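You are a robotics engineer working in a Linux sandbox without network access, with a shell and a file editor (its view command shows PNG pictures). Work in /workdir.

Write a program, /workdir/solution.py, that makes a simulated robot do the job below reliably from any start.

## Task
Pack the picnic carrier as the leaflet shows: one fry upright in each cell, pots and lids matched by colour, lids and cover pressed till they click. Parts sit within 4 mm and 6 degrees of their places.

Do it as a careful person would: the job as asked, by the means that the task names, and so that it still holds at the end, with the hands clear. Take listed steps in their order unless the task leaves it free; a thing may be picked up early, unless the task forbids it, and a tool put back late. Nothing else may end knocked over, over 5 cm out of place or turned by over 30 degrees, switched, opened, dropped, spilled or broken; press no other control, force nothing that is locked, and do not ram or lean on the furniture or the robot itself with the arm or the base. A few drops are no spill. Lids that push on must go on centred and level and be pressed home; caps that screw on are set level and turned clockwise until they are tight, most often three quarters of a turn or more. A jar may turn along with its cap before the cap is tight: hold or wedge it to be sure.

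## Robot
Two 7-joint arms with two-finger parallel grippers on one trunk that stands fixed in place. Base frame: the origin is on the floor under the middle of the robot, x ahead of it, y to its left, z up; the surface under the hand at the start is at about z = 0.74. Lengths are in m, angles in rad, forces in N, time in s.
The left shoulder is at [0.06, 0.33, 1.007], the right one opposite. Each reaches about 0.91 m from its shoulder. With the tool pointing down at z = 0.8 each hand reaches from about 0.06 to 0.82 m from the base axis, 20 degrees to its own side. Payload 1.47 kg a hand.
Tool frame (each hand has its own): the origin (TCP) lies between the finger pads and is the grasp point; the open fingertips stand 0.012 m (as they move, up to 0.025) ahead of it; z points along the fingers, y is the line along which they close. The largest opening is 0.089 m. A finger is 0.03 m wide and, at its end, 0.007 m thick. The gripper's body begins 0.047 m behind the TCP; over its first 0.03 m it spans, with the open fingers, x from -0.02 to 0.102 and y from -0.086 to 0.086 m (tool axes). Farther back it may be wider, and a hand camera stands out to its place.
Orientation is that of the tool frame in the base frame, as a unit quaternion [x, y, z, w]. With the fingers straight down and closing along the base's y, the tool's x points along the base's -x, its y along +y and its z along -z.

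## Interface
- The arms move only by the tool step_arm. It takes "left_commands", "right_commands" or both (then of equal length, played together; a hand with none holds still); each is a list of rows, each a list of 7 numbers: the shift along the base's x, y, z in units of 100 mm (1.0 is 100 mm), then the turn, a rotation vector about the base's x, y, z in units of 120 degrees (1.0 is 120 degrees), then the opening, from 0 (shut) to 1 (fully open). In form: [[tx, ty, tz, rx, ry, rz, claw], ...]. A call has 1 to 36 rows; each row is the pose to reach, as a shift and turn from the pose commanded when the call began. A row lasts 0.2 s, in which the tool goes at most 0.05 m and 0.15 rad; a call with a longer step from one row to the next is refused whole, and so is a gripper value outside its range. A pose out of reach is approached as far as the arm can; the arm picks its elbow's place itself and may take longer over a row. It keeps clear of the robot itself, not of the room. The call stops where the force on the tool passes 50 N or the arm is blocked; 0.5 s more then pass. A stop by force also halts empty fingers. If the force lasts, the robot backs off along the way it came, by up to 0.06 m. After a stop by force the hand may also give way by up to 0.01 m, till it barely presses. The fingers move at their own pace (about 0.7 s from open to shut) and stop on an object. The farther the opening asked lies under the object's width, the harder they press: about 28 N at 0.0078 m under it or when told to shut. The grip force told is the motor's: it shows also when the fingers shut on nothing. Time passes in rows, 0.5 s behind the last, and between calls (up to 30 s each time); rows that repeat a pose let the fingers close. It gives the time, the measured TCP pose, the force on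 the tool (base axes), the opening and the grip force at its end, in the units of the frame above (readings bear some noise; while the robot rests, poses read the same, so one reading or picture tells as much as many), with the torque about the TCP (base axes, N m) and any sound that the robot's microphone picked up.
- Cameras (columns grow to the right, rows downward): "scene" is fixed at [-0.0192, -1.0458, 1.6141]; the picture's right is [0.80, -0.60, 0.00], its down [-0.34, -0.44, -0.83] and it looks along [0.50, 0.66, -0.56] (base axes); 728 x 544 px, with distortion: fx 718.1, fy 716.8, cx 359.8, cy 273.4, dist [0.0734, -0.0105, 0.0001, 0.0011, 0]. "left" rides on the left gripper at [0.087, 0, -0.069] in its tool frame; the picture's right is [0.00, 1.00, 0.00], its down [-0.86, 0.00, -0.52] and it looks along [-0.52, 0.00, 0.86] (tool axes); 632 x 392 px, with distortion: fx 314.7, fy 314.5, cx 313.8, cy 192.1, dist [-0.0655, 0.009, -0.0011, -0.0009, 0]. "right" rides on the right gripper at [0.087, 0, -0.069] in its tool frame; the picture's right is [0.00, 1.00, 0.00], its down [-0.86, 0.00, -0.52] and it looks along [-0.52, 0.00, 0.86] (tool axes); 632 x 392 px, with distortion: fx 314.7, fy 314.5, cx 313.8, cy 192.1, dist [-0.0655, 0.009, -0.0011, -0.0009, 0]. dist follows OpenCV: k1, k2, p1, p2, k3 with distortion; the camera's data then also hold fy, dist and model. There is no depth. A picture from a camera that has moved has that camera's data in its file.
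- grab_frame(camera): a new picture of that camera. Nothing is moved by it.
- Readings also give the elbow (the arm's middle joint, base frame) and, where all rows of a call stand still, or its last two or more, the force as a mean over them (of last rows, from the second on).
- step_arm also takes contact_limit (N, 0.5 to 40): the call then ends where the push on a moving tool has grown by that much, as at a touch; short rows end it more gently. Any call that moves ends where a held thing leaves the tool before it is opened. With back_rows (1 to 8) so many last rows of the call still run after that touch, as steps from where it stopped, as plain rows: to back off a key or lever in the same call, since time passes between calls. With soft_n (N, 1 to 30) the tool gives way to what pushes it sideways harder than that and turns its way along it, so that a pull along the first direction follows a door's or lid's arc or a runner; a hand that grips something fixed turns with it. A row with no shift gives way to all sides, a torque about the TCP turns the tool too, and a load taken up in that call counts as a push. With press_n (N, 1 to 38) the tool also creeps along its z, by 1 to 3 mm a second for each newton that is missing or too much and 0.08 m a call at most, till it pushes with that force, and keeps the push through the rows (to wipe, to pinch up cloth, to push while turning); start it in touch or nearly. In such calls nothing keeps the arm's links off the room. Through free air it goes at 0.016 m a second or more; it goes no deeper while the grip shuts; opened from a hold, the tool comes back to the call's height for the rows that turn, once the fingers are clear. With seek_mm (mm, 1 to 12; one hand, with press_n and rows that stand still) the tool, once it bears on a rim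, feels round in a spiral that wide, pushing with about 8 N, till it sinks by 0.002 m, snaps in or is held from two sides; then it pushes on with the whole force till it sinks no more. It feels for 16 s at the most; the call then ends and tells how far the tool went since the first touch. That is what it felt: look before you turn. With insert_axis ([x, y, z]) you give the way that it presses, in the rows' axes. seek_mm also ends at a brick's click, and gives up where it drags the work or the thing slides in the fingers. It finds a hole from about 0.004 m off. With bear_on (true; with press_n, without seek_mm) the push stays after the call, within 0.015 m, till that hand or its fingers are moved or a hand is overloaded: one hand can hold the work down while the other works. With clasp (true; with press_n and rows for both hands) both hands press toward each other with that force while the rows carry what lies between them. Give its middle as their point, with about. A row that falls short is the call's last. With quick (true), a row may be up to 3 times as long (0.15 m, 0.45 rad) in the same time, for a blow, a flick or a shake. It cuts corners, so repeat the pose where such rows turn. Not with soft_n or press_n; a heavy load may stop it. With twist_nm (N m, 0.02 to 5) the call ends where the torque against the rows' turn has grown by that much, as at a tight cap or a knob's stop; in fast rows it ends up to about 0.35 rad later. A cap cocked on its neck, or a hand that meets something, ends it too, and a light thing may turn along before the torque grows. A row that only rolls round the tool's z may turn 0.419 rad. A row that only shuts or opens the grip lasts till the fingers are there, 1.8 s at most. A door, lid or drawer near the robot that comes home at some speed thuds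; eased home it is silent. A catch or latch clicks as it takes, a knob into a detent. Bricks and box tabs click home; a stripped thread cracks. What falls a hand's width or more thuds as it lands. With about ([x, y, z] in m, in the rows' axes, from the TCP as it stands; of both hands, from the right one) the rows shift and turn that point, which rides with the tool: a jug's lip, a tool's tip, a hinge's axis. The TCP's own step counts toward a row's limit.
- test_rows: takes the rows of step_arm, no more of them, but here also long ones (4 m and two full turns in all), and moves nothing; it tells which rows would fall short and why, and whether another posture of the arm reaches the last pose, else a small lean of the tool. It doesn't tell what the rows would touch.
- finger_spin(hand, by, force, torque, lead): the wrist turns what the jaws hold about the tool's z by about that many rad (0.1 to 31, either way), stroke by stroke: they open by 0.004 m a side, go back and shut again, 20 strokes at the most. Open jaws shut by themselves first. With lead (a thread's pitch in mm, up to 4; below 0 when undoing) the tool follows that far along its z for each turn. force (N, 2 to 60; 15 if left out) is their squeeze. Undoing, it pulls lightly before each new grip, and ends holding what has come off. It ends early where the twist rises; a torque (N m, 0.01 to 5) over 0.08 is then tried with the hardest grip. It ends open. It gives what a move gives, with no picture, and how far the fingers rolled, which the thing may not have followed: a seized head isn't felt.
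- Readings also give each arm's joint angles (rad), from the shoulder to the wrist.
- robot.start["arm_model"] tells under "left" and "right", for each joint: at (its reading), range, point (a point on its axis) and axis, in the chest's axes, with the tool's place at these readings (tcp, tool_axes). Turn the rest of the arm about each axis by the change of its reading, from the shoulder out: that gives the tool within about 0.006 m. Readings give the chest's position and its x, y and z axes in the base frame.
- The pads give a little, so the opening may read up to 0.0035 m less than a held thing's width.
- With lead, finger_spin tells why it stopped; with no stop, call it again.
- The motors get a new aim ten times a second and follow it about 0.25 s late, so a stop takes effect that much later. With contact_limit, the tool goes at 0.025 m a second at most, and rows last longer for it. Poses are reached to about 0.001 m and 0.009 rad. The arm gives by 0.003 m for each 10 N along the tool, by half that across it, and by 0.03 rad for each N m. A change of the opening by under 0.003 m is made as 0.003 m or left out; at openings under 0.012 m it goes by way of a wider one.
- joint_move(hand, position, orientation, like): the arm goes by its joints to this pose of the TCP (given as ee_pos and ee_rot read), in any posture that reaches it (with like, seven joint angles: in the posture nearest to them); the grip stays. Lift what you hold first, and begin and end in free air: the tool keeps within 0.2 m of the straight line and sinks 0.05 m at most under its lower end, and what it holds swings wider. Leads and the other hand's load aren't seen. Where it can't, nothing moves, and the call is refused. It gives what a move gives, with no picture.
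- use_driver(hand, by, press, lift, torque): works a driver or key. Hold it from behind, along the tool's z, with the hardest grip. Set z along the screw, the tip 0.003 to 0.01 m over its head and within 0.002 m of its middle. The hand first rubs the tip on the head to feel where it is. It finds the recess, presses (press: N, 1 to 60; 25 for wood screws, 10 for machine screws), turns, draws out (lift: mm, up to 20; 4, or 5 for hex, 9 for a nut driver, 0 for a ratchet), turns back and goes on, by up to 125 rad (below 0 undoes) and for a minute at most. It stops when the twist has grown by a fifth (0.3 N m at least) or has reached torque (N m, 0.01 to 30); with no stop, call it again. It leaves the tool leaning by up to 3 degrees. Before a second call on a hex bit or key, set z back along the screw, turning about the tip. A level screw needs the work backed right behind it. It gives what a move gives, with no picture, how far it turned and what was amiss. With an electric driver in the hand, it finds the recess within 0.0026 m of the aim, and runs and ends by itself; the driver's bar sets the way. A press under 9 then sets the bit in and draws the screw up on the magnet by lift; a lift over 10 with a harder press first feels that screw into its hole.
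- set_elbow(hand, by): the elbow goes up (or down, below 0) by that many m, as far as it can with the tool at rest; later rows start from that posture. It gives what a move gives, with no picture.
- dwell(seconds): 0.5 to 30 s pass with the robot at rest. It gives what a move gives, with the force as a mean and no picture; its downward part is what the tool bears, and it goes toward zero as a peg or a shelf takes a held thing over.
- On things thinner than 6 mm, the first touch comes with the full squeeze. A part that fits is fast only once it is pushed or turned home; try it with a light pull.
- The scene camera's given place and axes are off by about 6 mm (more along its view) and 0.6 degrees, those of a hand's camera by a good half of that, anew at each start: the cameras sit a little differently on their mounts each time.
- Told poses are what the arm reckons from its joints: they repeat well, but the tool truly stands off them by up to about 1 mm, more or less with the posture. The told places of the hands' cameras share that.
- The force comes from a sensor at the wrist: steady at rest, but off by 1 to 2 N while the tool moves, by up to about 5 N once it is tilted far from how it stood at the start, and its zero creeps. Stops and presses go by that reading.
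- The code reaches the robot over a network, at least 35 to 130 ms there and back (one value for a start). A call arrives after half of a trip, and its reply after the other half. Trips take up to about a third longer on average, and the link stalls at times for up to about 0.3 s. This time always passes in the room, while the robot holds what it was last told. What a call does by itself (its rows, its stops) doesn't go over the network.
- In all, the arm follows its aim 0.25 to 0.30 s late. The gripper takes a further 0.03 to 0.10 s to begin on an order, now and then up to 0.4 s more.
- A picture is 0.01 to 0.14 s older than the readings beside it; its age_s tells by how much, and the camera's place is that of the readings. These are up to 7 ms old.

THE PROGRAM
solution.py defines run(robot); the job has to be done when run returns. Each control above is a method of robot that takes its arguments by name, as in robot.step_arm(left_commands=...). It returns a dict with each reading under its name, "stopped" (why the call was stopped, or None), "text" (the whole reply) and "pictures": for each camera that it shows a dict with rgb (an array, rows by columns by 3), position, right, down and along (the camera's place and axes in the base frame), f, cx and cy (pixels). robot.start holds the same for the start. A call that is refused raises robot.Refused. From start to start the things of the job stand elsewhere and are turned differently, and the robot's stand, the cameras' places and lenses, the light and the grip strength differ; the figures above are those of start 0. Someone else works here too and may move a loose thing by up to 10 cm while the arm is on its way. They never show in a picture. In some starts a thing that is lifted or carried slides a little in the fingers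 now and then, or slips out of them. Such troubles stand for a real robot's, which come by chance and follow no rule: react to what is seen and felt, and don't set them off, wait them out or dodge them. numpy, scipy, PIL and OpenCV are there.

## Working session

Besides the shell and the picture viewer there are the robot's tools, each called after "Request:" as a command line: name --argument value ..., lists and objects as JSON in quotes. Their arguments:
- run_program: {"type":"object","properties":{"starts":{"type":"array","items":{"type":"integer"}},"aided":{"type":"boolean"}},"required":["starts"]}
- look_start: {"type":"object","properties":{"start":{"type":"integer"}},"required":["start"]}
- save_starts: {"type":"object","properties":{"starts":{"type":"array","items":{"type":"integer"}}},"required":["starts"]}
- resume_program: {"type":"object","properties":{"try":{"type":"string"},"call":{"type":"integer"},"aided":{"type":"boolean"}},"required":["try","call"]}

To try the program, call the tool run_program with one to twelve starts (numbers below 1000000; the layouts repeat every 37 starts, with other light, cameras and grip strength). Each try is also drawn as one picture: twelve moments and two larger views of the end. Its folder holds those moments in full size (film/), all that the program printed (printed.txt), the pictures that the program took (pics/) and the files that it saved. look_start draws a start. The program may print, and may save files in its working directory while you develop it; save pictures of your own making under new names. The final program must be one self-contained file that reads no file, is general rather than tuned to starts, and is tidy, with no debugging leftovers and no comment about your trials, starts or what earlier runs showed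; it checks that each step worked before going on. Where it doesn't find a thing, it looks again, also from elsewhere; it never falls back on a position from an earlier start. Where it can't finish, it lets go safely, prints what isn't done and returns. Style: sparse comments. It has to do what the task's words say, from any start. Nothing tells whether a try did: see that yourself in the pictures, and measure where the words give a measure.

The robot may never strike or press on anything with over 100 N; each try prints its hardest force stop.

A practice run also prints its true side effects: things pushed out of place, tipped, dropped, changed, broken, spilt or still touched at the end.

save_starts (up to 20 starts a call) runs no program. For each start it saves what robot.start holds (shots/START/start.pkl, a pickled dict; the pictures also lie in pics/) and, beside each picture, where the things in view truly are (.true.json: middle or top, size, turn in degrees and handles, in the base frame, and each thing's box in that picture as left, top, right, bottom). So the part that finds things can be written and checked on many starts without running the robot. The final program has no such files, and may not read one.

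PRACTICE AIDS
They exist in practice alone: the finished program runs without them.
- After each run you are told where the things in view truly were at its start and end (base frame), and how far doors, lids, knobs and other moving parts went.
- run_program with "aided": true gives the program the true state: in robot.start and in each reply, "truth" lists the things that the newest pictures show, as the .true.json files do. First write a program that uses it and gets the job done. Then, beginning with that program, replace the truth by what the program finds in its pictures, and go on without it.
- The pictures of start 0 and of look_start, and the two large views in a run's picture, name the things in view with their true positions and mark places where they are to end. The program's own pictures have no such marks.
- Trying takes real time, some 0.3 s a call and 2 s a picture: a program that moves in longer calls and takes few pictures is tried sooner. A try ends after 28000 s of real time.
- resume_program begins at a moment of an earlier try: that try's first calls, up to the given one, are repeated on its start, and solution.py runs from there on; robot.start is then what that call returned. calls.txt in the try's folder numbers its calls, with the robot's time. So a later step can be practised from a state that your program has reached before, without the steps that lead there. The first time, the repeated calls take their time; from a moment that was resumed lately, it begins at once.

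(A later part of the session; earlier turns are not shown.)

```bash
cd /workdir && cat src/30_arm.py src/40_plan.py
```

```text
# ---------------------------------------------------------------- arms

def tool(x, y, z, yaw, lean=0.0):
    """A tool pose with the camera toward yaw, leaning so that the camera rises."""
    return pose(x, y, z, yaw, -lean) @ pose(roll=180)


class Arm:
    POSTURE = np.array([-0.2, -0.7, 0, 2.4, 0, 1.5, -0.2])

    def __init__(self, robot, side):
        self.robot, self.side, self.sign = robot, side, 1 if side == "left" else -1
        self.shoulder, self.rest = np.array([60.0, 330 * self.sign, 1007]), tool(330, 400 * self.sign, 1060, 0)
        self.grey, self.floor, self.shunned = None, TABLE, []
        self.wish, self.hold, self.clicks = SPAN, 0.0, 0
        self.load = self.grasp = self.origin = None
        self.read(robot.start)
        self.aim = self.T
        self.camera = inv(self.T) @ camera_pose(robot.start["pictures"][side])

    def read(self, reply):
        def get(key):
            return np.array(reply[f"{self.side}_{key}"], float)

        self.T = pose(*get("ee_pos") * 1000)
        self.T[:3, :3] = Rotation.from_quat(get("ee_rot")).as_matrix()
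        self.width, self.joints = float(get("opening")) * 1000, get("joint angles")
        self.stopped, self.force = reply.get("stopped") or "", get("wrist_force")
        self.clicks += any(line.startswith("heard") and ("snap" in line or "click" in line)
                           for line in reply.get("text", "").splitlines())
        if self.load and self.width < 0.45 * self.hold:
            thing, self.load = self.load, None
            thing.lose()
            self.aim = self.T
            raise Trouble(f"the {thing.name} left the fingers")

    def look(self, haze=0.0):
        self.read(self.robot.dwell(seconds=0.5))
        return View(self.robot.grab_frame(camera=self.side)["pictures"][self.side], self, haze)

    def azimuth(self, points):
        return np.arctan2(points[..., 1] - self.shoulder[1], points[..., 0] - self.shoulder[0])

    def slack(self, tools):
        """How much farther the arm could stretch at these tool poses."""
        z = tools[..., :3, 2]
        flange = tools[..., :3, 3] - 246.7 * z - self.shoulder
        along = (flange * z).sum(-1)
        return 648.8 - np.hypot(along, norm(flange - along[..., None] * z, axis=-1) - 76)

    def bearing(self, tools):
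        """The camera's bearing from straight outward; the wrist cannot roll through 180 degrees."""
        x, z = tools[..., :3, 0], tools[..., :3, 2]
        level = x[..., :2] + z[..., :2] * (x[..., 2] / (1 - z[..., 2]))[..., None]
        return (np.arctan2(level[..., 1], level[..., 0]) - self.azimuth(tools[..., :3, 3]) + np.pi) % (2 * np.pi) - np.pi

    def strain(self, tools):
        """How awkward tool poses are; infinite where they are out of reach."""
        slack = np.minimum(self.slack(tools), self.slack(pose(z=45) @ tools) + 4)
        bearing, lean = np.degrees(abs(self.bearing(tools))), np.degrees(np.arccos(np.clip(-tools[:, 2, 2], -1, 1)))
        cost = (lean / 30) ** 2 + (np.maximum(bearing - 100, 0) / 35) ** 2
        cost += (np.maximum(30 - slack, 0) / 15) ** 2 + (np.maximum(slack - 340, 0) / 50) ** 2
        failures = sum((norm(tools[:, :3, 3] - T[:3, 3], axis=1) < 70) & (norm(tools[:, :3, :3] - T[:3, :3], axis=(1, 2)) < 0.6)
                       for T in self.shunned)
        fine = (slack > 5) & (slack < 430) & (bearing < 150) & (abs(tools[:, 2, 1]) < 0.55) & (failures < 3)
        return np.where(fine, cost + 4 * failures, np.inf)

    def within_reach(self, T, slack=6):
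        inward = -np.array([np.cos(self.azimuth(T[:3, 3])), np.sin(self.azimuth(T[:3, 3]))])
        for _ in range(4):
            T = shifted(T, *inward * max(slack - self.slack(T), 0))
        return T

    def coordinates(self, T):
        """Place, swing of the tool from straight down, and unwound yaw."""
        axis, bearing = np.cross((0, 0, -1), T[:3, 2]), self.bearing(T)
        if T is self.T and abs(bearing) > 2.7:
            bearing += 2 * np.pi * round((self.sign * self.joints[6] - bearing) / (2 * np.pi))
        swing = axis[:2] / max(norm(axis), 1e-9) * np.arctan2(norm(axis), -T[2, 2])
        return np.r_[T[:3, 3], swing, bearing + self.azimuth(T[:3, 3])]

    @staticmethod
    def posed(c):
        T = tool(*c[:3], np.degrees(c[5]))
        T[:3, :3] = rot([c[3], c[4], 0]) @ T[:3, :3]
        return T

    def steps(self, poses, step, turn=0.13):
        """The way through the poses in steps no longer than given."""
        way = [self.coordinates(self.T)]
        for goal in map(self.coordinates, poses):
            change = goal - way[-1]
            count = int(max(norm(change[:3]) / step, (norm(change[3:5]) + abs(change[5])) / turn)) + 1
            way += list(np.linspace(way[-1], goal, count + 1)[1:])
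        return [self.posed(c) for c in way[1:]]

    def commands(self, poses):
        rows = [[*(T - self.aim)[:3, 3] / 100, *rotvec(T @ inv(self.aim)) / np.radians(120), self.wish / SPAN] for T in poses]
        return {f"{self.side}_commands": np.array(rows).tolist()}

    def can(self, *poses):
        """Whether the arm could go through the poses."""
        ways = (self.steps(poses, 40 * k, 0.13 * k) for k in range(1, 30))
        way = next(way for way in ways if len(way) <= 36)
        try:
            return "short" not in self.robot.test_rows(**self.commands(way))["text"]
        except self.robot.Refused:
            return False

    def play(self, poses, **options):
        try:
            self.read(self.robot.step_arm(**self.commands(poses), **options))
        except self.robot.Refused as refusal:
            self.aim = self.T
            raise Trouble(f"move refused: {refusal}") from None
        # Rows count from the commanded pose, which stands off the measured one while the tool pushes.
        push = -self.force @ (poses[-1] - self.T)[:3, 3] / max(gap(poses[-1], self.T, 0), 1)
        self.aim = poses[-1] if push > 4 and not self.stopped else self.T

    def go(self, *poses, step=45.0, touch=None):
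        """Move through the poses. With touch (N), stop at a push that strong and return True."""
        way, limit = self.steps(poses, step), {"contact_limit": touch} if touch else {}
        way += way[-1:] * 2
        while way:
            count = len(way) if len(way) <= 24 else 22
            self.play(way[:count], **limit)
            if "left the tool" in self.stopped:
                way = self.steps(way[np.argmin([gap(T, self.T, 140) for T in way]):], step)
            elif touch and (self.stopped or self.aim is not self.T):
                return True
            elif self.stopped or gap(self.T, way[count - 1], 60) > 9:
                self.shunned.append(way[-1])
                raise Trouble(f"the {self.side} arm did not get there. {self.stopped}")
            else:
                way = way[count:]
        return False

    def grip(self, opening):
        self.wish = min(opening, SPAN)
        self.play([self.aim] * 2)

    @property
    def twisted(self):
        return max(abs(self.joints[2]), abs(self.joints[4])) > 0.7

    def unwind(self):
        """At rest, bring the joints back to their usual posture."""
        if abs(self.joints - self.POSTURE).max() > 0.5:
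            place = {"position": (self.rest[:3, 3] / 1000).tolist(),
                     "orientation": Rotation.from_matrix(self.rest[:3, :3]).as_quat().tolist()}
            with suppress(self.robot.Refused):
                self.read(self.robot.joint_move(hand=self.side, like=self.POSTURE.tolist(), **place))
                self.aim = self.T

    def aiming(self, point, bearing, lean, distance, aside=0):
        """A tool pose whose camera has a point ahead of it."""
        T = tool(0, 0, 0, np.degrees(self.azimuth(np.array(point))) + bearing, lean)
        return self.within_reach(shifted(T, *(point - apply(T @ self.camera, [aside, 0, distance]))), 25)


# ---------------------------------------------------------------- planning

CORNER, CELLS = np.array([100, -850]), (1100, 1700)


def cells_of(points):
    return tuple(np.clip(points[..., k] - CORNER[k] + 0.5, 0, CELLS[k] - 1).astype(np.int32) for k in (0, 1))


def widen(image, margin):
    for k in range(margin):
        image = cv2.dilate(image, cv2.getStructuringElement(cv2.MORPH_RECT if k % 2 else cv2.MORPH_CROSS, (3, 3)))
    return image


class Relief:
    """Heights of what stands on the table, on a 1 mm grid and widened by several margins."""

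    def __init__(self, things, ground):
        height = np.zeros(CELLS, np.float32)
        for chunk in sorted((c for shape, T in things for c in shape.chunks(T)), key=lambda c: c[:, 2].max()):
            hull = cv2.convexHull(np.round((chunk[:, 1::-1] - CORNER[::-1]) * 8).astype(np.int32))
            cv2.fillConvexPoly(height, hull, chunk[:, 2].max(), shift=3)
        self.maps = {0: np.maximum(height, ground)}
        for last, margin in ((0, 2), (2, 5), (5, 12)):
            self.maps[margin] = widen(self.maps[last], margin - last)

    def rise(self, tools, cloud, margin):
        """How far each tool pose would have to rise for a cloud on the tool to clear everything."""
        points = (tools[..., :3, :3] @ cloud.T).swapaxes(-1, -2) + tools[..., None, :3, 3]
        return (self.maps[margin][cells_of(points)] - points[..., 2]).max(-1)


@cache
def hand(opening, spacing=1):
    """Point clouds of the fingers and of the rest of the hand."""
    parts = gripper(opening)
    return (np.vstack([skin(p, spacing * (6 if k % 3 == 2 else 3)) for k, p in enumerate(parts[:6])]),
            np.vstack([skin(p, spacing * 9) for p in parts[6:]]))


Grips = namedtuple("Grips", "width tools costs")
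Spot = namedtuple("Spot", "pose cost seat drop", defaults=(0.0, None, 0.0))
Stop = namedtuple("Stop", "cost tool opening spot")
Plan = namedtuple("Plan", "cost arm width pick place")


def pinches(shape, width, half, z0, z1, at=np.eye(4), cost=0.0, least=4.0, pitches=range(0, 360, 15)):
    """Grips, in a shape's frame, that close along y on the patch |x| < half, z0 < z < z1 of the frame at."""
    patch = lattice(np.linspace(-half, half, int(half) + 1), [0], np.linspace(z0, z1, int(z1 - z0) + 1))
    weight, depth = apply(inv(at), shape.centre), tip_depth(width)
    tools, costs = [], []
    for pitch in pitches:
        R = pose(pitch=pitch)
        x, _, z = (patch @ R[:3, :3]).T
        wx, _, wz = weight @ R[:3, :3]
        for tip, side in product(z.min() + np.array([4, 5.5, 7, 8.3, 10, 12, 15, 18, 22, 27]), wx + np.arange(-48, 49, 3)):
            inset = np.minimum(tip - z, 15 - abs(x - side))
            if inset.max() > least - 0.01:
                touched = inset > 0
                lever = np.hypot(x[touched].mean() - wx, 0.3 * (z[touched].mean() - wz))
                tools.append(at @ R @ pose(side, 0, tip - depth))
                costs.append(cost + 14 / inset.max() + 4 / np.sqrt(touched.sum() + 1) + (lever / 22) ** 2
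                             + (tip - z.min()) / 60 + abs(x[touched].mean() - side) / 20)
    return Grips(width, np.array(tools), np.array(costs))


def nips(width, offsets, at):
    """Grips with the very tips on two edges of a plate that lies in the xy plane of the frame at."""
    ways = list(product((0, 180), range(-60, 61, 15), [*offsets, *-np.array(offsets)]))
    tools = [at @ pose(yaw=side) @ pose(x, 0, -1.3, pitch=lean) @ pose(15 * np.sign(lean), 0, -tip_depth(width))
             for side, lean, x in ways]
    return Grips(width, np.array(tools), np.array([9 + (x / 25) ** 2 for _, _, x in ways]))


@cache
def grips_of(shape):
    across, along, flat = pose(yaw=90), pose(0, 31, 31, roll=90), pose(z=25, roll=90)
    if shape in POTS.values():
        return [pinches(shape, 43.5, 0, 25, 41)]
    if shape in LIDS.values():
        return [pinches(shape, 50.4, 0, 1, 11)]
    if shape is LONG:
        return [pinches(shape, 2.8, 47.5, 0, 50), nips(50, (2, 8, 25, 32, 39), flat)]
    if shape is SHORT:
        return [pinches(shape, 2.8, 31, 0, 50), nips(50, (8, 15, 23), flat), nips(62, (3, 10, 17), flat @ across)]
    if shape is SHAKER:
        return [pinches(shape, 34, 0, 2, 65)]
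    if shape is FRY:
        endwise = pinches(shape, 19.3, 7.5, 2, 74, cost=0.5, least=6.5, pitches=(-15, 0, 15, 165, 180, 195))
        return [pinches(shape, 19.3, 7.5, 5, 71, least=6.5), endwise]
    if shape is ICE:
        return [pinches(shape, 20.2, 24, 3, 59), pinches(shape, 54, 7, 3, 59, across, 1), pinches(shape, 62, 24, 24, 38, along, 1)]
    if shape is COVER:
        return [pinches(shape, 15.5, 36, 84, 103), pinches(shape, 77, 5, 84, 103, across, 2)]
    walls = [pinches(shape, 5, 47, 5, 50, pose(y=s * 31.8)) for s in (-1, 1)]
    walls += [pinches(shape, 5, 30, 5, 50, pose(x=s * 48.3) @ across, 1) for s in (-1, 1)]
    return [*walls, pinches(shape, 69, 48, 3, 49)]


def pokes():
    """Poses of the shut fingers whose lowest edge is 3 mm over the origin."""
    leans = [(yaw, lean) for yaw in range(0, 360, 15) for lean in (0, 12, 24, 36)]
    tools = [tool(0, 0, 3, yaw, lean) @ pose(15 * (lean > 0), 0, -tip_depth(0)) for yaw, lean in leans]
    return Grips(0.0, np.array(tools), np.array([lean / 12 for _, lean in leans]))


POKES = pokes()


def variants(shape, spots):
    """The spots in all the turns that look alike."""
    return [spot._replace(pose=spot.pose @ twin) for spot in spots for twin in shape.twins]


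def carried(T, spots):
    return [spot._replace(pose=T @ spot.pose) for spot in spots]


class Stops:
    """The tool poses at which grips meet a thing at one of several spots; they keep clear of its shape, if given."""

    def __init__(self, arm, shape, grips, spots, relief, gaps):
        self.shape, self.width, self.spots, self.relief, self.gaps = shape, grips.width, spots, relief, gaps
        poses = np.array([spot.pose for spot in spots]).reshape(-1, 4, 4)
        self.grip, self.spot = np.nonzero(grips.tools[:, :3, 2] @ poses[:, 2, :3].T < -0.48)
        self.tools = poses[self.spot] @ grips.tools[self.grip]
        self.costs = arm.strain(self.tools) + np.array([spot.cost for spot in spots])[self.spot]
        self.costs += 0.15 * abs(arm.bearing(self.tools) - arm.bearing(arm.T))
        for cloud, margin in zip(hand(round(self.width), 99), (0, 5)):
            fine = np.isfinite(self.costs)
            self.costs[fine] += np.where(relief.rise(self.tools[fine], cloud, margin) > -1.5 - margin, np.inf, 0)
        self.bounds = np.full(len(grips.tools), np.inf)
        np.minimum.at(self.bounds, self.grip, self.costs)

    def crowding(self, T, at, opening):
        fingers, body = hand(round(opening))
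        fingers = np.vstack([fingers, hand(round(self.width), 2)[0]])
        if self.relief.rise(T, fingers, 0) > -1.5 or self.relief.rise(T, body, 5) > -5:
            return np.inf
        whole = np.vstack([*hand(round(opening), 2), hand(round(self.width) + 3, 2)[0] + (0, 0, 1.5)])
        above = T[:3, 3] + 1e6 * (at[:3, 2] if at[2, 2] > 0.9 else UP)
        if self.shape and self.shape.hides(at, apply(T, whole), above, clear=True).any():
            return np.inf
        return np.dot([self.relief.rise(T, fingers, 2) > -1.5, self.relief.rise(T, fingers, 5) > -1.5,
                       self.relief.rise(T, body, 12) > -12], [2, 0.6, 1.2])

    def best(self, grip):
        best = Stop(np.inf, None, None, None)
        for i in sorted(np.nonzero((self.grip == grip) & np.isfinite(self.costs))[0], key=self.costs.__getitem__):
            for k, spare in enumerate(self.gaps):
                if self.costs[i] + k < best.cost:
                    opening, spot = float(np.clip(self.width + spare, 13 * (spare > 0), SPAN)), self.spots[self.spot[i]]
                    cost = self.costs[i] + k + self.crowding(self.tools[i], spot.pose, opening)
                    best = Stop(cost, self.tools[i], opening, spot) if cost < best.cost else best
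        return best


WIDE, NARROW = (15, 9, 5), (9, 5)


def best_plan(arms, shape, starts, goals, relief):
    """The best way to take a shape at one of the starts to one of the goals; arms maps each arm to a cost."""
    trials, best = [], Plan(np.inf, None, None, None, None)
    goals = variants(shape, goals)
    for arm, grips in product(arms, grips_of(shape)):
        pick = Stops(arm, shape, grips, starts, relief, WIDE)
        usable = np.nonzero(np.isfinite(pick.bounds))[0]
        place = Stops(arm, shape, Grips(grips.width, grips.tools[usable], None), goals, relief, NARROW)
        trials += [(cost + pick.bounds[g] + place.bounds[k], cost, arm, pick, g, place, k)
                   for k, (g, cost) in enumerate(zip(usable, grips.costs[usable] + arms[arm]))]
    for bound, cost, arm, pick, g, place, k in sorted(trials, key=lambda t: t[0])[:1200]:
        if bound >= best.cost:
            break
        last = place.best(k)
        first = pick.best(g) if cost + pick.bounds[g] + last.cost < best.cost else None
        if first and cost + first.cost + last.cost < best.cost:
            best = Plan(cost + first.cost + last.cost, arm, pick.width, first, last)
    return best


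def slides(points, taken, longest):
    """Level shifts that bring none of the points onto more of what is taken than they are on now."""
    shifts = [length * side for length in range(20, longest, 10) for side in SIDES]
    return [s for s in shifts if all(taken[cells_of(points + s * k)].sum() <= taken[cells_of(points)].sum()
                                     for k in np.linspace(0, 1, 15))]


def route(arm, goal, relief, cloud, cruise):
    """Poses on an arch over everything between the tool and its goal, with the cloud no lower than cruise midway."""
    start, end = arm.coordinates(arm.T), arm.coordinates(goal)
    length = norm(end[:2] - start[:2])
    share = np.linspace(0, 1, int(max(length / 20, (abs(end[5] - start[5]) + norm(end[3:5] - start[3:5])) / 0.12)) + 2)
    tools = np.array([arm.posed(start + (end - start) * s) for s in share])
    for _ in range(3):
        low = np.array([apply(T, cloud)[:, 2].min() for T in tools])
        midway = np.where(np.minimum(share, 1 - share) * length > 70, cruise - low, 0)
        need = tools[:, 2, 3] + np.maximum.reduce([relief.rise(tools, cloud, 12) + 12, midway, 0 * low])
        tools[:, 2, 3] = arch(need)
        tools = np.array([arm.within_reach(T, 4) for T in tools])
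    return [*tools, goal]


def arch(heights):
    """The lowest concave curve over the heights."""
    out, index = heights.copy(), np.arange(len(heights))
    for i, j in combinations(index, 2):
        out[i:j] = np.maximum(out[i:j], np.interp(index[i:j], (i, j), heights[[i, j]]))
    return out
```

```bash
cd /workdir && cat src/50_scene.py
```

```text
# ---------------------------------------------------------------- the things on the table

WORKSPACE = 300, 1020, -650, 650
FOUND = 0.45


class Thing:
    """A thing whose pose is kept relative to what carries it; seats are its places in its home's frame."""

    def __init__(self, name, shape, home=None, seats=(), entry=26, drops=(0,)):
        self.name, self.shape, self.home, self.seats, self.entry, self.drops = name, shape, home, seats, entry, drops
        self.carrier = self.local = self.seat = self.last = None
        self.askew = False

    @property
    def T(self):
        if self.carrier is None:
            return self.local
        return None if (T := self.carrier.T) is None else T @ self.local

    @property
    def centre(self):
        return apply(self.T, self.shape.centre)

    def put(self, T, carrier=None, seat=None, askew=False):
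        self.local = T if carrier is None else inv(carrier.T) @ T
        self.carrier, self.seat, self.askew = carrier, seat, askew

    def lose(self):
        self.last = self.last if self.T is None else self.centre
        self.put(None)

    def astray(self):
        """Whether a fry stands too far from the middle of its cell, or too much turned."""
        off = inv(self.seats[self.seat]) @ self.local
        return norm(off[:2, 3]) > 2.9 or abs((heading(off) + 45) % 90 - 45) > 5

    def rides(self, other):
        return self is other or isinstance(self.carrier, Thing) and self.carrier.rides(other)


def around(point, reach):
    return point[0] - reach, point[0] + reach, point[1] - reach, point[1] + reach


class Scene:
    """Where everything is, as far as the pictures tell."""

    def __init__(self):
        self.base, self.leaflet = Thing("base", BASE), Thing("leaflet", LEAFLET)
        self.tray, self.rack = Thing("tray", TRAY), Thing("rack", RACK)
        self.pots = [Thing(f"{c} pot", POTS[c], self.base, [pose(x, 37, 6)]) for c, x in RINGS.items()]
        self.lids = [Thing(f"{c} lid", LIDS[c], pot, [pose(z=34)], 14, [3]) for c, pot in zip(RINGS, self.pots)]
        self.shaker = Thing("shaker", SHAKER, self.base, [pose(53.5, -40.5, 6)])
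        self.ice = Thing("ice pack", ICE, self.base, [pose(53.5, -3.5, 6)])
        self.holder = Thing("holder", HOLDER, self.base, [pose(-30, -27.5, 6)])
        self.long = Thing("long divider", LONG, self.holder, [pose(z=4)], 52)
        grooves = [pose(x, 0, 4, 90) for x in (-16.5, 16.5)]
        self.shorts = [Thing("short divider", SHORT, self.holder, grooves, 56, [10, 14, 18]) for _ in grooves]
        cells = [pose(x, y, 4) for x in (0, -33, 33) for y in (-16.5, 16.5)]
        self.fries = [Thing("fry", FRY, self.holder, cells, 57, [0, 4, 8]) for _ in cells]
        self.cover = Thing("cover", COVER, self.base, [pose(z=16)], 19, [2])
        self.parts = [*self.pots, *self.lids, self.shaker, self.ice, self.holder, self.long, *self.shorts,
                      *self.fries, self.cover]
        self.things = [self.base, self.leaflet, self.tray, self.rack, *self.parts]
        self.floor = TABLE
        self.bare = self.clutter = np.zeros(CELLS, bool)

    def others(self, thing=None):
        """Shapes and poses of everything but a thing and what it carries."""
        return [(t.shape, t.T) for t in self.things if t.T is not None and not t.rides(thing)]

    def model(self, thing):
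        """A thing's shape with what sits firmly in it, and the loose things that it carries."""
        riders = [t for t in self.parts if t is not thing and t.T is not None and t.rides(thing)]
        firm = [t for t in riders if t.shape not in (FRY, *DIVIDERS)]
        shape = thing.shape.joined([(t.shape, inv(thing.T) @ t.T) for t in firm]) if firm else thing.shape
        return shape, [(t.shape, t.T) for t in riders if t not in firm]

    def relief(self, without=None):
        return Relief(self.others(without), np.float32(self.floor) + np.float32(100) * self.clutter)

    def find(self, thing, views, area, rests=None, floor=0.0, loose=False, beat=0.0):
        """Search an area for a thing; returns how well it was seen, or 0 if no better than beat."""
        shape, others = self.model(thing)[0], self.others(thing)
        if loose and shape in DIVIDERS:
            guesses = scatter(shape, views, others, area, self.relief(thing).maps[0] + 500 * ~self.bare)
        else:
            stances = [shape.resting(rest, self.floor + floor) for rest in rests or shape.rests[:1]]
            guesses = hunches(shape, views, others, area, stances, self.bare)
        T, q = search(shape, views, others, guesses, loose)
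        if q < max(beat, 0.52 if thing is self.base else 0.36 if thing is self.cover else FOUND):
            return 0.0
        level = shape.resting(shape.levelled(T), self.floor)
        askew = loose and apart(shape, T, level) > 2.5
        thing.put(level if loose and not askew else T, askew=askew)
        return q

    def relocate(self, thing, views, area):
        """Search for a thing that may have fallen, onto the table, onto something else or into its place."""
        q = self.find(thing, views, area, thing.shape.rests)
        for floor in [0] if thing.shape in DIVIDERS else (8, 22, 38, 54, 75) if q < 0.7 else ():
            q = self.find(thing, views, around(thing.last, 130), thing.shape.rests, floor, True, q + 0.05) or q
        if q:
            self.turn_over(thing, views)
        places = [(spot.pose, thing.home, spot.seat) for spot in self.goals(thing, [0])]
        places += [(spot.pose, self.rack, None) for spot in self.slots(thing)]
        for place, carrier, seat in places:
            spread = freedom((3, 3, 4), (5, 5, 5 if thing.shape.spin else 0))
            T, better = fit(thing.shape, place, best_views(thing.shape, place, views), self.others(thing), spread)
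            if better > max(q, FOUND):
                q = better
                thing.put(T, carrier, seat if apart(thing.shape, T, place) < 7 else None)
        return q

    def turn_over(self, thing, views):
        """Settle which way up a lid is: its closed side shows no edges within the rim."""
        def marks(T):
            return sum((t.support() - 0.1).sum() for t in traces(LID_FACE, T, views, self.others(thing), 0))

        if thing in self.lids:
            thing.put(min(thing.T, thing.T @ pose(z=12, roll=180), key=marks), askew=thing.askew)

    def find_all(self, views):
        """Look for everything that has no pose yet; returns what is still missing."""
        for thing in (self.leaflet, self.cover, self.tray, self.holder, self.rack, self.ice, self.shaker,
                      *self.pots, *self.lids):
            if thing.T is None:
                self.find(thing, views, WORKSPACE)
        for fry in self.fries if self.tray.T is not None else ():
            if fry.T is None and self.find(fry, views, around(self.tray.centre, 115), floor=12.5):
                fry.put(fry.T, self.tray)
        if self.long.T is None and self.rack.T is not None:
            def support(T):
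                at = T @ pose(0, 40, 6)
                return fit(LONG, at, best_views(LONG, at, views), self.others(), freedom((0.3, 2, 1), (0, 0, 1), at))[1]

            self.rack.put(max((self.rack.T @ twin for twin in RACK.twins), key=support))
            for divider, y in zip((self.long, *self.shorts), SLOTS):
                divider.put(self.rack.T @ pose(0, y, 6), self.rack)
        return [thing for thing in self.things if thing.T is None]

    def chart(self, views):
        """Map the bare table top, and what stands on it without being part of the job."""
        xs, ys = (CORNER[k] + np.arange(2, CELLS[k], 4) for k in (0, 1))
        grid = np.stack(np.meshgrid(xs, ys, self.floor, indexing="ij"), -1)[:, :, 0]
        plain = np.zeros(grid.shape[:2], bool)
        for view in views:
            uv = view.project(grid)
            plain |= (view.lookup(view.colour("table", 1), uv) > 128) & view.sees(uv)
        known = widen(Relief(self.others(), np.float32(0)).maps[12][2::4, 2::4], 5) > 0
        deep = np.nonzero(plain[:, abs(ys - self.base.T[1, 3]) < 300].mean(1) > 0.2)[0]
        wide = np.nonzero(plain[deep].mean(0) > 0.2)[0]
        top = np.zeros(plain.shape, np.uint8)
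        top[deep[0] + 2:deep[-1], wide[0] + 2:wide[-1] - 2] = 1
        bare = top * cv2.morphologyEx((plain | known).astype(np.uint8), cv2.MORPH_CLOSE, np.ones((3, 3)))
        clutter = cv2.morphologyEx(top - bare, cv2.MORPH_OPEN, np.ones((7, 7)))
        self.bare, self.clutter = (np.kron(m, np.ones((4, 4), np.uint8)) > 0 for m in (bare, clutter))

    def refit(self, thing, views, shift=6.0, turn=4.0, least=0.8 * FOUND):
        """Adjust a thing's pose to the pictures; returns how well they show it there, or 0."""
        (shape, loose), start = self.model(thing), thing.shape.levelled(thing.T)
        if thing.carrier is self.rack:
            start, spread = thing.T, freedom((3, 2, 0.5), (3, 0, 2), self.rack.T)
        elif thing.seat is not None:
            spread = freedom((shift, shift, 0), (0, 0, turn))
        elif thing.askew:
            start, spread = thing.T, freedom(shift, 2 * turn)
        else:
            spread = freedom((shift, shift, 0.8), (0.3, 0.3, turn))
            if abs(apply(start, shape.corners)[:, 2].min() - self.floor) < 4:
                start = shape.resting(start, self.floor)
        T, q = fit(shape, start, views, self.others(thing) + loose, spread)
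        if q < least:
            return 0.0
        thing.put(T, thing.carrier, thing.seat, thing.askew)
        return q

    def stands(self, fry, view):
        """Refit a fry to a picture from straight above; returns whether it shows the fry standing."""
        def refit(end, start):
            return *fit(end, start, [view], others, freedom((6, 6, 0), (0, 0, 14))), end

        def merit(found):
            turn = heading(inv(foot) @ found[0])
            return found[1] - 0.004 * abs((turn + 45) % 90 - 45) - 0.06 * (45 < turn % 180 < 135)

        foot, others, eye = pose(*fry.centre - 38 * UP, heading(fry.T)), self.others(fry), view.T[:3, 3]
        found = sorted((refit(end, foot @ twin) for end in FRY_ENDS for twin in end.twins), key=merit)
        T, q, _ = max((refit(end, T) for T, _, end in found[-4:]), key=merit)
        beside = eye + (apply(T, circle(15.5, 75)) - eye) * 1.14
        spill = view.lookup(view.colour("gold", 1), view.project(beside)) * view.visible(beside, others)
        if q < 0.5 or spill.mean() > 0.22 * 255:
            return False
        fry.put(T, fry.carrier, fry.seat)
        return True

    def shown(self, thing, views):
        """The largest share of a thing's outline that one of the pictures should show."""
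        points = apply(thing.T, thing.shape.corners[thing.shape.corners[:, 2] > 2])
        return max(view.visible(points, self.others(thing)).mean() for view in views)

    def follow(self, thing, views):
        """Refit a thing, or find where it has been moved to; returns how well it was seen, or 0."""
        q = self.refit(thing, views)
        if q > 0.52 or thing.askew:
            return q
        height = apply(thing.T, thing.shape.corners)[:, 2].min() - self.floor
        rest = thing.shape.levelled(thing.T)
        for floor in [height, 0] if height > 4 else [0]:
            q = self.find(thing, views, around(thing.centre, 125), [rest], floor, beat=q + 0.1) or q
        return q

    def update(self, views, point, reach=230):
        """Bring the things that stand on the table near a point up to date."""
        for thing in self.things:
            if thing.carrier is None and thing.T is not None and thing is not self.leaflet:
                if norm(thing.centre[:2] - point[:2]) < reach and self.shown(thing, views) > 0.7:
                    self.follow(thing, views)

    def starts(self, thing):
        """Where a thing can be gripped; a divider in its rack gives way by tilting, a fallen fry by rolling."""
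        T, spots = thing.T, [Spot(thing.T)]
        if thing.shape is FRY and thing.seat is not None:
            return [Spot(T @ pose(yaw=yaw)) for yaw in (-90, 90)]
        if thing.carrier is self.rack and T[2, 2] > 0.9:
            spots = [Spot(T @ pose(z=44, roll=tilt) @ pose(z=-44), 3 * (tilt != 0) + (tilt / 5) ** 2)
                     for tilt in range(-24, 25, 4)]
        if thing.shape is FRY and thing.askew:
            spots.append(Spot(T @ pose(yaw=-np.degrees(np.arctan2(T[2, 0], T[2, 1])))))
        return variants(thing.shape, spots)

    def goals(self, thing, drops=None):
        """Where a thing may be let go in its home; the inner cells are best filled first."""
        taken = [other.seat for other in self.parts if other is not thing and other.seats is thing.seats]
        return [Spot(thing.home.T @ seat @ pose(z=drop), 0.08 * (drop - thing.drops[0]) + 0.8 * (k > 1), k, drop)
                for k, seat in enumerate(thing.seats) if k not in taken for drop in drops or thing.drops]

    def slots(self, thing):
        """The places in the rack that are free for a thing."""
        free = [y for y in SLOTS if thing.shape in DIVIDERS
                and not intrudes(LONG, self.rack.T @ pose(0, y, 6), self.others(thing))]
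        return [Spot(self.rack.T @ thing.shape.set_at(pose(pitch=pitch), 0, y, 6), 10 + abs(pitch) / 45)
                for y in free for pitch in (0, 90, -90, 180)]

    def parking(self, thing):
        """Where a thing can be put down on the table and gripped anew."""
        free = self.bare & (self.relief(thing).maps[0] < self.floor + 1)
        room = cv2.distanceTransform(free.astype(np.uint8), cv2.DIST_L2, 5)[::10, ::10] - norm(thing.shape.half[:2])
        xs, ys = np.meshgrid(*(CORNER[k] + np.arange(0, CELLS[k], 10) for k in (0, 1)), indexing="ij")
        spots, rests = [], [(rest, 0) for rest in thing.shape.rests]
        if thing in self.lids:  # let go at a slant, an upturned lid topples over
            rests[1:] = [(pose(roll=65), drop) for drop in (0, 10, 20)]
        for x, y in (thing.T[:2, 3], (500, 0)):
            merit = np.minimum(room, 70) - 0.15 * np.hypot(xs - x, ys - y) - 1e3 * (room < 14)
            i = np.unravel_index(merit.argmax(), merit.shape)
            for rest, drop in rests if merit[i] > -500 else ():
                for yaw in range(0, 360, 45) if thing.shape.spin or abs(rest[2, 2]) < 0.5 else [0]:
                    T = thing.shape.set_at(pose(yaw=yaw) @ rest, xs[i], ys[i], self.floor + drop)
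                    spots.append(Spot(T, drop / 5, drop=drop))
        return spots
```

```bash
cd /workdir && sed -n 1,280p src/60_job.py
```

```text
# ---------------------------------------------------------------- the job

def cloud_of(arm):
    """Points on the hand and on what it holds, in the tool frame."""
    cloud = [*hand(round(arm.width), 2), hand(round(arm.width if arm.load else arm.wish), 2)[0]]
    if arm.load:
        low, high = arm.load.shape.centre - arm.load.shape.half, arm.load.shape.centre + arm.load.shape.half
        box = [(low[0], high[0], low[1], high[1], z) for z in (low[2], high[2])]
        cloud.append(apply(arm.load.local, skin(box, 9)))
    return np.vstack(cloud)


def over(T, other):
    """T at the height of another pose."""
    return shifted(T, z=other[2, 3] - T[2, 3])


class Job(Scene):
    def __init__(self, robot):
        super().__init__()
        self.arms = [Arm(robot, "left"), Arm(robot, "right")]
        self.active = None

    # moving

    def use(self, arm):
        if self.active is not arm:
            self.park()
        self.active, self.floor = arm, arm.floor

    def handy(self, point):
        """Put the arm to use that is best placed to look at a point."""
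        arm = min(self.arms, key=lambda a: (not a.load, norm(point - a.shoulder) - 80 * (a is self.active)))
        self.use(arm)
        return arm

    def park(self):
        if arm := self.active:
            try:
                self.travel(arm, arm.rest)
            except Trouble as trouble:
                print(trouble)
            arm.unwind()
            self.active = None

    def retreat(self):
        """Get clear after a mishap."""
        if arm := self.active:
            with suppress(Trouble):
                self.back_off(arm, min(25, self.floor + 250 - arm.T[2, 3]))
            if arm.twisted:
                self.park()

    def forgive(self):
        for arm in self.arms:
            arm.shunned.clear()

    def clear_of(self, arm, T):
        """The pose T, raised until the hand and its load are clear of everything."""
        relief = self.relief(arm.load)
        for _ in range(2):
            T = arm.within_reach(shifted(T, z=max(relief.rise(T, cloud_of(arm), 12) + 12, 0)), 4)
        return T

    def rise(self, arm):
        clear = self.clear_of(arm, arm.T)
        if clear[2, 3] > arm.T[2, 3] + 2:
            arm.go(arm.within_reach(shifted(arm.T, z=min(40, clear[2, 3] - arm.T[2, 3])), 2), clear, step=20)

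    def travel(self, arm, goal):
        """Rise clear of everything and move over it to a clear pose at or above the goal."""
        self.rise(arm)
        goal, cruise = self.clear_of(arm, goal), self.floor + (20 if arm.load else 115)
        if gap(arm.T, goal) > 3:
            arm.go(*route(arm, goal, self.relief(arm.load), cloud_of(arm), cruise), step=30 if arm.load else 45)

    def descend(self, arm, T, touch, slow=6):
        """Go straight down to T until something is touched; returns how far short of T the tool stopped."""
        height = max(arm.T[2, 3] - T[2, 3], 0)
        if gap(arm.T, over(T, arm.T)) > 3:
            arm.go(arm.within_reach(over(T, arm.T), 1), step=20)
        heights = [height, *np.arange(height, slow, -5), *np.arange(min(slow, height), 0, -2), 0]
        arm.go(*(arm.within_reach(shifted(T, z=h), 1) for h in heights), step=8, touch=touch)
        return arm.T[2, 3] - T[2, 3]

    def back_off(self, arm, height):
        arm.go(arm.within_reach(shifted(arm.T, z=height), 1), step=12)

    # looking

    def look(self, arm):
        """A picture, without the haze of the clear cover once that lies between the camera and the base."""
        return arm.look(0.35 * (self.cover.carrier is not None))

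    def sweep_table(self, shift=0):
        self.park()
        views = []
        for arm in self.arms:
            for x, y in (540, 380), (720, 350), (720, 40), (540, 70):
                T = tool(0, 0, 0, 0, 31)
                point = np.array([x - shift, (y + 2 * shift) * arm.sign, TABLE])
                arm.go(arm.within_reach(shifted(T, *(point - apply(T @ arm.camera, [0, 0, 410])))))
                views.append(arm.look())
            arm.grey = table_grey(views[-4:]) if arm.grey is None else arm.grey
            arm.go(arm.rest)
            arm.unwind()
        return views

    def survey(self):
        for arm in self.arms[::-1]:
            arm.go(shifted(arm.T, z=max(1050 - arm.T[2, 3], 0)), arm.rest)
            arm.unwind()
        views = self.sweep_table()
        if not self.find(self.base, views, WORKSPACE):
            views += self.sweep_table(50)
            if not self.find(self.base, views, WORKSPACE):
                raise Trouble("the base is not to be seen")
        self.find(self.leaflet, views, WORKSPACE)
        for arm in self.arms:
            self.use(arm)
            close = []
            for bearing, lean, distance, aside in ((110, 0, 250, 70), (20, 20, 300, -120), (0, 10, 300, 120),
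                                                   (-80, 0, 230, -60), (-145, 0, 280, 0)):
                self.travel(arm, arm.aiming(self.base.centre, arm.sign * bearing, lean, distance, arm.sign * aside))
                close.append(arm.look())
            T, _ = calibrate(arm, close, self.base.T, [])
            self.base.put(T)
            arm.floor = T[2, 3]
        for view in views:
            view.cache.clear()
        self.floor = np.mean([arm.floor for arm in self.arms])
        self.find(self.leaflet, views, WORKSPACE)
        if self.find_all(views):
            views += self.sweep_table(50)
            for thing in self.find_all(views):
                thing.last = self.base.centre
        self.chart(views)

    def circle(self, point, distance=280, arm=None):
        """Pictures of a point from three sides."""
        arm, views = arm or self.handy(point), []
        for bearing in sorted((-100, 0, 100), reverse=bool(arm.bearing(arm.T) > 0)):
            self.travel(arm, arm.aiming(np.r_[point[:2], self.floor + 20], bearing, 0 if bearing else 5, distance))
            if not arm.load and arm.wish < SPAN:
                arm.grip(SPAN)
            views.append(self.look(arm))
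        return views

    def recover(self, thing):
        """Find a thing that is not where it was thought to be."""
        self.forgive()
        for wide in False, True:
            views = self.sweep_table() if wide else self.circle(thing.last)
            self.update(views, thing.last)
            if self.relocate(thing, views, WORKSPACE if wide else around(thing.last, 190)):
                return
        raise Trouble(f"the {thing.name} is not to be seen")

    def check_home(self, home, view):
        """Refit what a thing is to go into."""
        whole = self.base if home.rides(self.base) else home
        if not self.follow(whole, [view]):
            if not self.follow(whole, self.circle(whole.centre, 330)):
                raise Trouble(f"the {whole.name} is not to be seen")
        elif home is not whole:
            self.refit(home, [view], 1.2, 1.2, 0.7)

    def check_upright(self, fry, arm):
        """Whether a fry is seen standing, from straight above."""
        for bearing in 0, 30, -30:
            centre = fry.centre
            T = tool(0, 0, 0, np.degrees(arm.azimuth(centre)) + bearing, 20)
            self.travel(arm, shifted(T, *centre + 185 * UP - (T @ arm.camera)[:3, 3]))
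            view = arm.look()
            if fry.seat is not None:
                self.check_home(fry.home, view)
            if norm(fry.centre - centre) < 10 and self.stands(fry, view):
                return True
        return False

    def check_grip(self, arm, view):
        """Refit the held thing, which may have slid in the fingers; returns whether it is seen there."""
        def refit(*spread):
            return fit(thing.shape, start, [view], self.others(thing), freedom(*spread))

        thing, start = arm.load, arm.T @ arm.grasp
        if thing.shape is FRY:
            T, q = refit((0.5, 0.5, 4), (4, 0, 0), start, apply(start, FRY.centre) - apply(arm.T, (0, 0, 20)))
        else:
            T, q = refit((1.3, 0.6, 1.3), (0.6, 1.5, 0.6), arm.T)
            slid, better = refit((12, 0.6, 12), (0.6, 22, 0.6), arm.T) if q < 0.7 else (T, q)
            if better > max(q + 0.22, 0.45):
                T, q, arm.grasp = slid, better, inv(arm.T) @ slid
        thing.put(T if q > 0.3 else start, arm)
        return q > 0.3 or thing.shape is not FRY

    # handling

    def choose(self, thing):
        """The best way to move a thing: home if it can be, else to where it can be gripped anew."""
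        arms = {arm: 0.8 * (arm is not self.active) for arm in self.arms}
        relief, starts, goals = self.relief(thing), self.starts(thing), self.goals(thing)
        racked = thing.carrier is self.rack
        goals += [] if racked else self.slots(thing)
        best = best_plan(arms, thing.shape, starts, goals, relief)
        least = best.cost - 8
        for spot in (self.slots(thing) if racked else self.parking(thing)) if least > 10 else ():
            there = best_plan(arms, thing.shape, starts, [spot], relief)
            if there.cost < least and apart(thing.shape, spot.pose, thing.T) > 15:
                onward = best_plan(arms, thing.shape, variants(thing.shape, [spot]), goals, relief).cost
                aimless = 100 + angle(spot.pose[:3, 2], goals[0].pose[:3, 2]) + 20 * RANDOM.random()
                if there.cost + min(onward, aimless) < least:
                    best, least = there, there.cost + min(onward, aimless)
        if best.arm is None:
            if thing.seat is None:
                self.drag(thing)
            raise Trouble(f"no grip on the {thing.name}")
        return best

    @staticmethod
    def vantage(thing, T):
        """A pose behind a grip from which the camera sees the thing well."""
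        if T[2, 0] < -0.1 or T[2, 0] > 0.6:
            T = tool(*thing.centre, heading(T), 30 * (T[2, 0] > 0))
        return T @ pose(z=apply(inv(T), thing.centre)[2] - 55 - 1.1 * thing.shape.radius)

    def study(self, thing, arm, vantage):
        """Look at a thing from close by; returns whether it was where it was thought to be."""
        views, before = [], thing.T
        if thing.shape is FRY and abs(before[2, 2]) > 0.98 and self.check_upright(thing, arm):
            return True
        if thing.askew:
            views += self.circle(thing.centre, 200, arm)
        elif thing.carrier is self.rack:
            self.travel(arm, min((vantage @ pose(y=y) for y in (-75, 75)), key=lambda T: -arm.slack(T)))
            views.append(arm.look())
        self.travel(arm, vantage)
        views.append(arm.look())
        self.update(views, arm.T[:3, 3])
        if thing.seat is not None:
            self.check_home(thing.home, views[-1])
        elif not self.follow(thing, views):
            thing.lose()
            raise Trouble(f"the {thing.name} is not where it was")
        else:
            self.turn_over(thing, views)
        return apart(thing.shape, before, thing.T) < 12

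    def take(self, thing, choose):
        """Look at a thing and grip it by the plan that choose gives."""
        seen = None
        for attempt in range(8):
            plan = choose(thing)
            arm, pick, place = plan.arm, plan.pick.tool, plan.place.tool
            if attempt == 0 and arm.twisted:
                self.park()
            self.use(arm)
            self.rise(arm)
            vantage, lifted, lowering = (arm.within_reach(T, 4) for T in (
                self.vantage(thing, pick), shifted(pick, z=60), shifted(place, z=60)))
            if not arm.can(vantage, lifted, pick, lifted, lowering, place):
                arm.shunned.append(place if arm.can(vantage, lifted, pick) else pick)
                if arm.twisted:
                    self.park()
                continue
            arm.wish = plan.pick.opening
            if seen is arm:
                break
            seen = arm if self.study(thing, arm, vantage) else None
        else:
            raise Trouble(f"no way to the {thing.name}")
        self.travel(arm, pick)
        if self.descend(arm, pick, 5, 2) > 2:
            arm.shunned.append(pick)
            raise Trouble(f"something is in the way of the {thing.name}")
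        if thing.shape in DIVIDERS and plan.width > 10:
            # Feel for what it lies on, and leave room for the tips to advance as they close.
            self.descend(arm, shifted(pick, z=-9), 2, 9)
            self.back_off(arm, (tip_depth(arm.width) - tip_depth(plan.width)) * pick[2, 2] - 0.7)
        arm.grip(0)
```

```bash
cd /workdir && sed -n 280,540p src/60_job.py
```

```text
        arm.grip(0)
        if not max(plan.width - 4.5, 0.45 * plan.width) < arm.width < plan.width + 4.5:
            arm.grip(plan.pick.opening)
            arm.shunned.append(pick)
            raise Trouble(f"the grip on the {thing.name} missed")
        return plan

    def lift(self, thing):
        """Pick a thing up; returns the spot that it is meant for."""
        plan = self.take(thing, self.choose)
        arm, start = plan.arm, plan.pick.spot.pose
        leaving = start[:3, 2] if thing.carrier is self.rack and start[2, 2] > 0.9 else UP
        arm.load, arm.hold, arm.origin = thing, plan.width, plan.pick
        arm.grasp = inv(over(plan.pick.tool, arm.T)) @ start
        thing.put(arm.T @ arm.grasp, arm)
        arm.go(arm.within_reach(shifted(arm.T, *16 * leaving), 1), step=8)
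        return plan.place.spot

    def placing(self, arm, spots):
        """How to bring the held thing to one of the spots, or just over it, with the grip as it is."""
        grips, relief = Grips(arm.width, inv(arm.load.local)[None], None), self.relief(arm.load)
        for z in 0, 2, 4, 7:
            raised = [spot._replace(pose=shifted(spot.pose, z=z), drop=spot.drop + z) for spot in spots]
            if (stop := Stops(arm, None, grips, raised, relief, NARROW).best(0)).tool is not None:
                break
        return stop

    def release(self, arm, opening, T, carrier=None, seat=None):
        thing, arm.load = arm.load, None
        thing.put(T, carrier, seat)
        arm.grip(opening)

    def set_down(self, arm, spot=None):
        """Put the held thing down: at the given spot, else at a free one, else where it came from."""
        thing = arm.load
        others = (variants(thing.shape, spots) for spots in (self.slots(thing), self.parking(thing)))
        for spots in filter(None, [spot and [spot], *others]):
            if thing.shape in DIVIDERS and abs(spots[0].pose[2, 1]) < 0.5:
                if self.insert(arm, self.rack, spots, 17):
                    return
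            elif (stop := self.placing(arm, spots)).tool is not None:
                break
        else:
            stop = arm.origin
        self.travel(arm, stop.tool)
        self.descend(arm, shifted(stop.tool, z=-6 * (stop.spot.drop < 8)), 3, 14)
        self.release(arm, stop.opening, shifted(stop.spot.pose, z=-stop.spot.drop))
        if stop is arm.origin:
            thing.lose()

    def hover(self, arm, home, spots, entry, checked):
        """Bring the held thing just over one of the spots in a home's frame, by sight; returns the stop, or None."""
        thing = arm.load
        stop = self.placing(arm, carried(home.T, spots))
        for _ in range(6):
            if stop.tool is None:
                break
            chosen = carried(inv(home.T), [stop.spot])
            if gap(arm.T, over(stop.tool, arm.T), 100) > 8:
                self.travel(arm, stop.tool)
            low = shifted(stop.tool, z=entry - stop.spot.drop)
            if arm.T[2, 3] > low[2, 3] + 12 and checked:
                self.descend(arm, low, 5, 0)
            view = self.look(arm)
            if not self.check_grip(arm, view):
                break
            self.check_home(home, view)
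            stop, checked = self.placing(arm, carried(home.T, chosen)), True
            if stop.tool is None:
                stop = self.placing(arm, carried(home.T, spots))
            elif gap(arm.T, over(stop.tool, arm.T), 100) < 8 and arm.T[2, 3] < low[2, 3] + 14:
                return stop
        return None

    def insert(self, arm, home, spots, entry):
        """Put the held thing into a home, starting from a height over one of the spots; returns whether it went in."""
        thing, spots = arm.load, carried(inv(home.T), spots)
        tries = (0, 0), (0, 0), (1.5, 0), (-1.5, 0), (0, 1.5), (0, -1.5), (3.2, 0), (-3.2, 0)
        if home is self.rack:
            tries = [(0, y) for y in (0, 1.2, -1.2, 2.4, -2.4, 3.6, -3.6)]
        for k, (x, y) in enumerate(tries[:1 if thing.shape is FRY else None]):
            if (stop := self.hover(arm, home, spots, entry, k > 0)) is None:
                break
            across, drop = (home.T if home is self.rack else stop.tool)[:2, 1], stop.spot.drop
            target = shifted(stop.tool, *(y * across + x * across[::-1] * (-1, 1)), -3)
            short = self.descend(arm, target, 4) - 3
            if short + drop < np.clip(entry - 15, 7, 30) or short < 2:
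                self.release(arm, stop.opening, shifted(stop.spot.pose, z=-drop), home, stop.spot.seat)
                return True
            self.back_off(arm, max(entry - drop - short, 6))
        return False

    def move(self, thing):
        """Carry a thing home, or to where it can be gripped anew; returns whether it is home."""
        spot = None if thing.carrier in self.arms else self.lift(thing)
        self.use(thing.carrier)
        for arm in self.arms:
            arm.clicks = 0
        if spot and spot.seat is None:
            self.set_down(self.active, spot)
        elif not self.insert(self.active, thing.home, variants(thing.shape, self.goals(thing)), thing.entry):
            self.set_down(self.active)
        return thing.seat is not None

    def touch(self, thing, spots, force):
        """Bear on one of the spots on a thing with shut fingers; returns the arm and its pose just clear of there."""
        relief, stops = self.relief(thing), []
        for arm in self.arms:
            options = Stops(arm, None, POKES, spots, relief, [0])
            stops += [(options.best(g), POKES.costs[g] + 6 * (arm is not self.active), arm)
                      for g in np.argsort(options.bounds + POKES.costs)[:6]]
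        stop, _, arm = min(stops, key=lambda s: s[0].cost + s[1])
        if stop.tool is None:
            raise Trouble(f"the {thing.name} cannot be reached")
        self.use(arm)
        self.travel(arm, shifted(stop.tool, z=thing.drops[-1] + 8))
        arm.grip(0)
        self.descend(arm, shifted(stop.tool, z=-6 - force), force, force + 10)
        return arm, stop.tool

    def press(self, thing, force):
        """Press on the middle of a thing's top; returns how far above its seat it stayed, roughly."""
        arm, clear = self.touch(thing, [Spot(thing.T @ pose(z=2 * thing.shape.half[2]))], force)
        proud = arm.T[2, 3] - clear[2, 3] + 3
        arm.go(arm.within_reach(shifted(clear, z=10), 1), step=10)
        return proud

    def drag(self, thing):
        """Slide a thing that cannot be gripped toward open space, with the fingertips on its top."""
        own = Relief([(thing.shape, thing.T)], np.float32(0)).maps[0]
        points = np.c_[np.argwhere(own) + CORNER, own[own > 0]][::11]
        taken = ~self.bare | (self.relief(thing).maps[0] > apply(thing.T, thing.shape.corners)[:, 2].min() + 4)
        room = cv2.distanceTransform((~taken).astype(np.uint8), cv2.DIST_L2, 5)
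        shift = max(slides(points, taken, 130) or 15 * SIDES,
                    key=lambda s: np.minimum(room[cells_of(points + s)], 70).mean() - 0.1 * norm(s) + RANDOM.random())
        spots = [Spot(pose(*p), norm(p - thing.centre) / 8) for p in points[::len(points) // 40 + 1]]
        try:
            arm, _ = self.touch(thing, spots, 3)
            start = shifted(arm.T, z=-2)
            arm.go(start, arm.within_reach(shifted(start, *shift)), step=5, touch=12)
            thing.put(shifted(thing.T, *(arm.T - start)[:3, 3]))
        finally:
            thing.lose()

    def fasten(self, thing):
        """Press a thing home if it needs that; returns whether it is."""
        if thing.shape is SHORT:
            return any(self.press(thing, force) < 2.5 for force in (6, 14))
        for force in (24, 34) if thing in (*self.lids, self.cover) else ():
            self.press(thing, force)
            if any(arm.clicks for arm in self.arms):
                break
        else:
            return thing not in (*self.lids, self.cover)
        return True

    def inspect(self, thing):
        """Whether pictures show a thing at its seat."""
        arm = self.active or self.handy(thing.centre)
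        if thing.shape is FRY:
            return self.check_upright(thing, arm)
        self.travel(arm, self.vantage(thing, arm.T))
        view = self.look(arm)
        self.check_home(thing.home, view)
        if self.refit(thing, [view], 2, 2):
            return True
        views = self.circle(thing.centre, 220)
        return self.follow(self.base, views) and self.refit(thing, views, 2, 2, 0.25)

    def pack(self, thing):
        """Bring a thing home, whatever state it is in; returns whether that worked."""
        self.forgive()
        for _ in range(12):
            try:
                if thing.T is None:
                    self.recover(thing)
                if thing.seat is None and not self.move(thing):
                    continue
                if self.fasten(thing) and self.inspect(thing):
                    return True
                thing.lose()
                raise Trouble(f"the {thing.name} does not sit right")
            except Trouble as trouble:
                print(trouble)
                self.retreat()
        return False

    def straighten(self, fry):
        """Set a fry anew while it stands off the middle of its cell; returns whether it is still packed."""
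        for _ in range(2):
            if not fry.astray():
                break
            try:
                if self.move(fry):
                    fry.local = fry.local @ pose(yaw=90)  # it was held by its parallel faces
            except Trouble as trouble:
                print(trouble)
                self.retreat()
            if not self.pack(fry):
                return False
        return True

    def draw_near(self):
        """Slide the carrier by its holder toward the arm that serves the rack, if it is at the end of its reach."""
        def slack(point):
            return arm.slack(tool(*point[:2], self.floor + 140, 0))

        def choose(holder):
            plan = best_plan({a: 0 for a in self.arms}, HOLDER, self.starts(holder), [Spot(holder.T)], self.relief(holder))
            if plan.arm is None:
                raise Trouble("no grip on the holder")
            return plan

        arm = min(self.arms, key=lambda a: norm(self.long.centre - a.shoulder))
        centre = self.holder.centre
        if slack(centre) > 12:
            return
        rim = apply(self.base.T, pieces(outline(91, 72, 0), 6)[:, :3])
        taken = ~self.bare | (self.relief(self.base).maps[12] > self.floor + 1)
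        if shifts := [s for s in slides(rim, taken, 260) if slack(centre + s) > slack(centre) + 5]:
            shift = max(shifts, key=lambda s: min(slack(centre + s), 45) - 0.1 * norm(s))
            arm = self.take(self.holder, choose).arm
            start = arm.T
            arm.go(shifted(start, *shift), step=5, touch=18)
            self.base.put(shifted(self.base.T, *(arm.T - start)[:3, 3]))
            arm.grip(arm.width + 10)
            self.inspect(self.holder)

    def work(self):
        """Pack the parts in the leaflet's order; returns those that are not done."""
        todo = list(self.parts)
        try:
            self.survey()
            while todo:
                if todo[0] is self.long:
                    self.draw_near()
                if todo[0].shape is FRY:
                    todo[:-1] = sorted(todo[:-1], key=lambda fry: np.inf if fry.T is None else fry.centre[0])
                if todo[0] is self.cover and not all(self.pack(fry) and self.straighten(fry) for fry in self.fries):
                    break
                if not self.pack(todo[0]) or todo[0].shape is FRY and not self.straighten(todo[0]):
                    break
                todo.pop(0)
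        except Trouble as trouble:
            print(trouble)
        for arm in self.arms:
            if arm.load:
                self.use(arm)
                with suppress(Trouble):
                    self.set_down(arm)
        self.park()
        return todo


def run(robot):
    left = Job(robot).work()
    print("not done: " + ", ".join(thing.name for thing in left) if left else "the carrier is packed")
```

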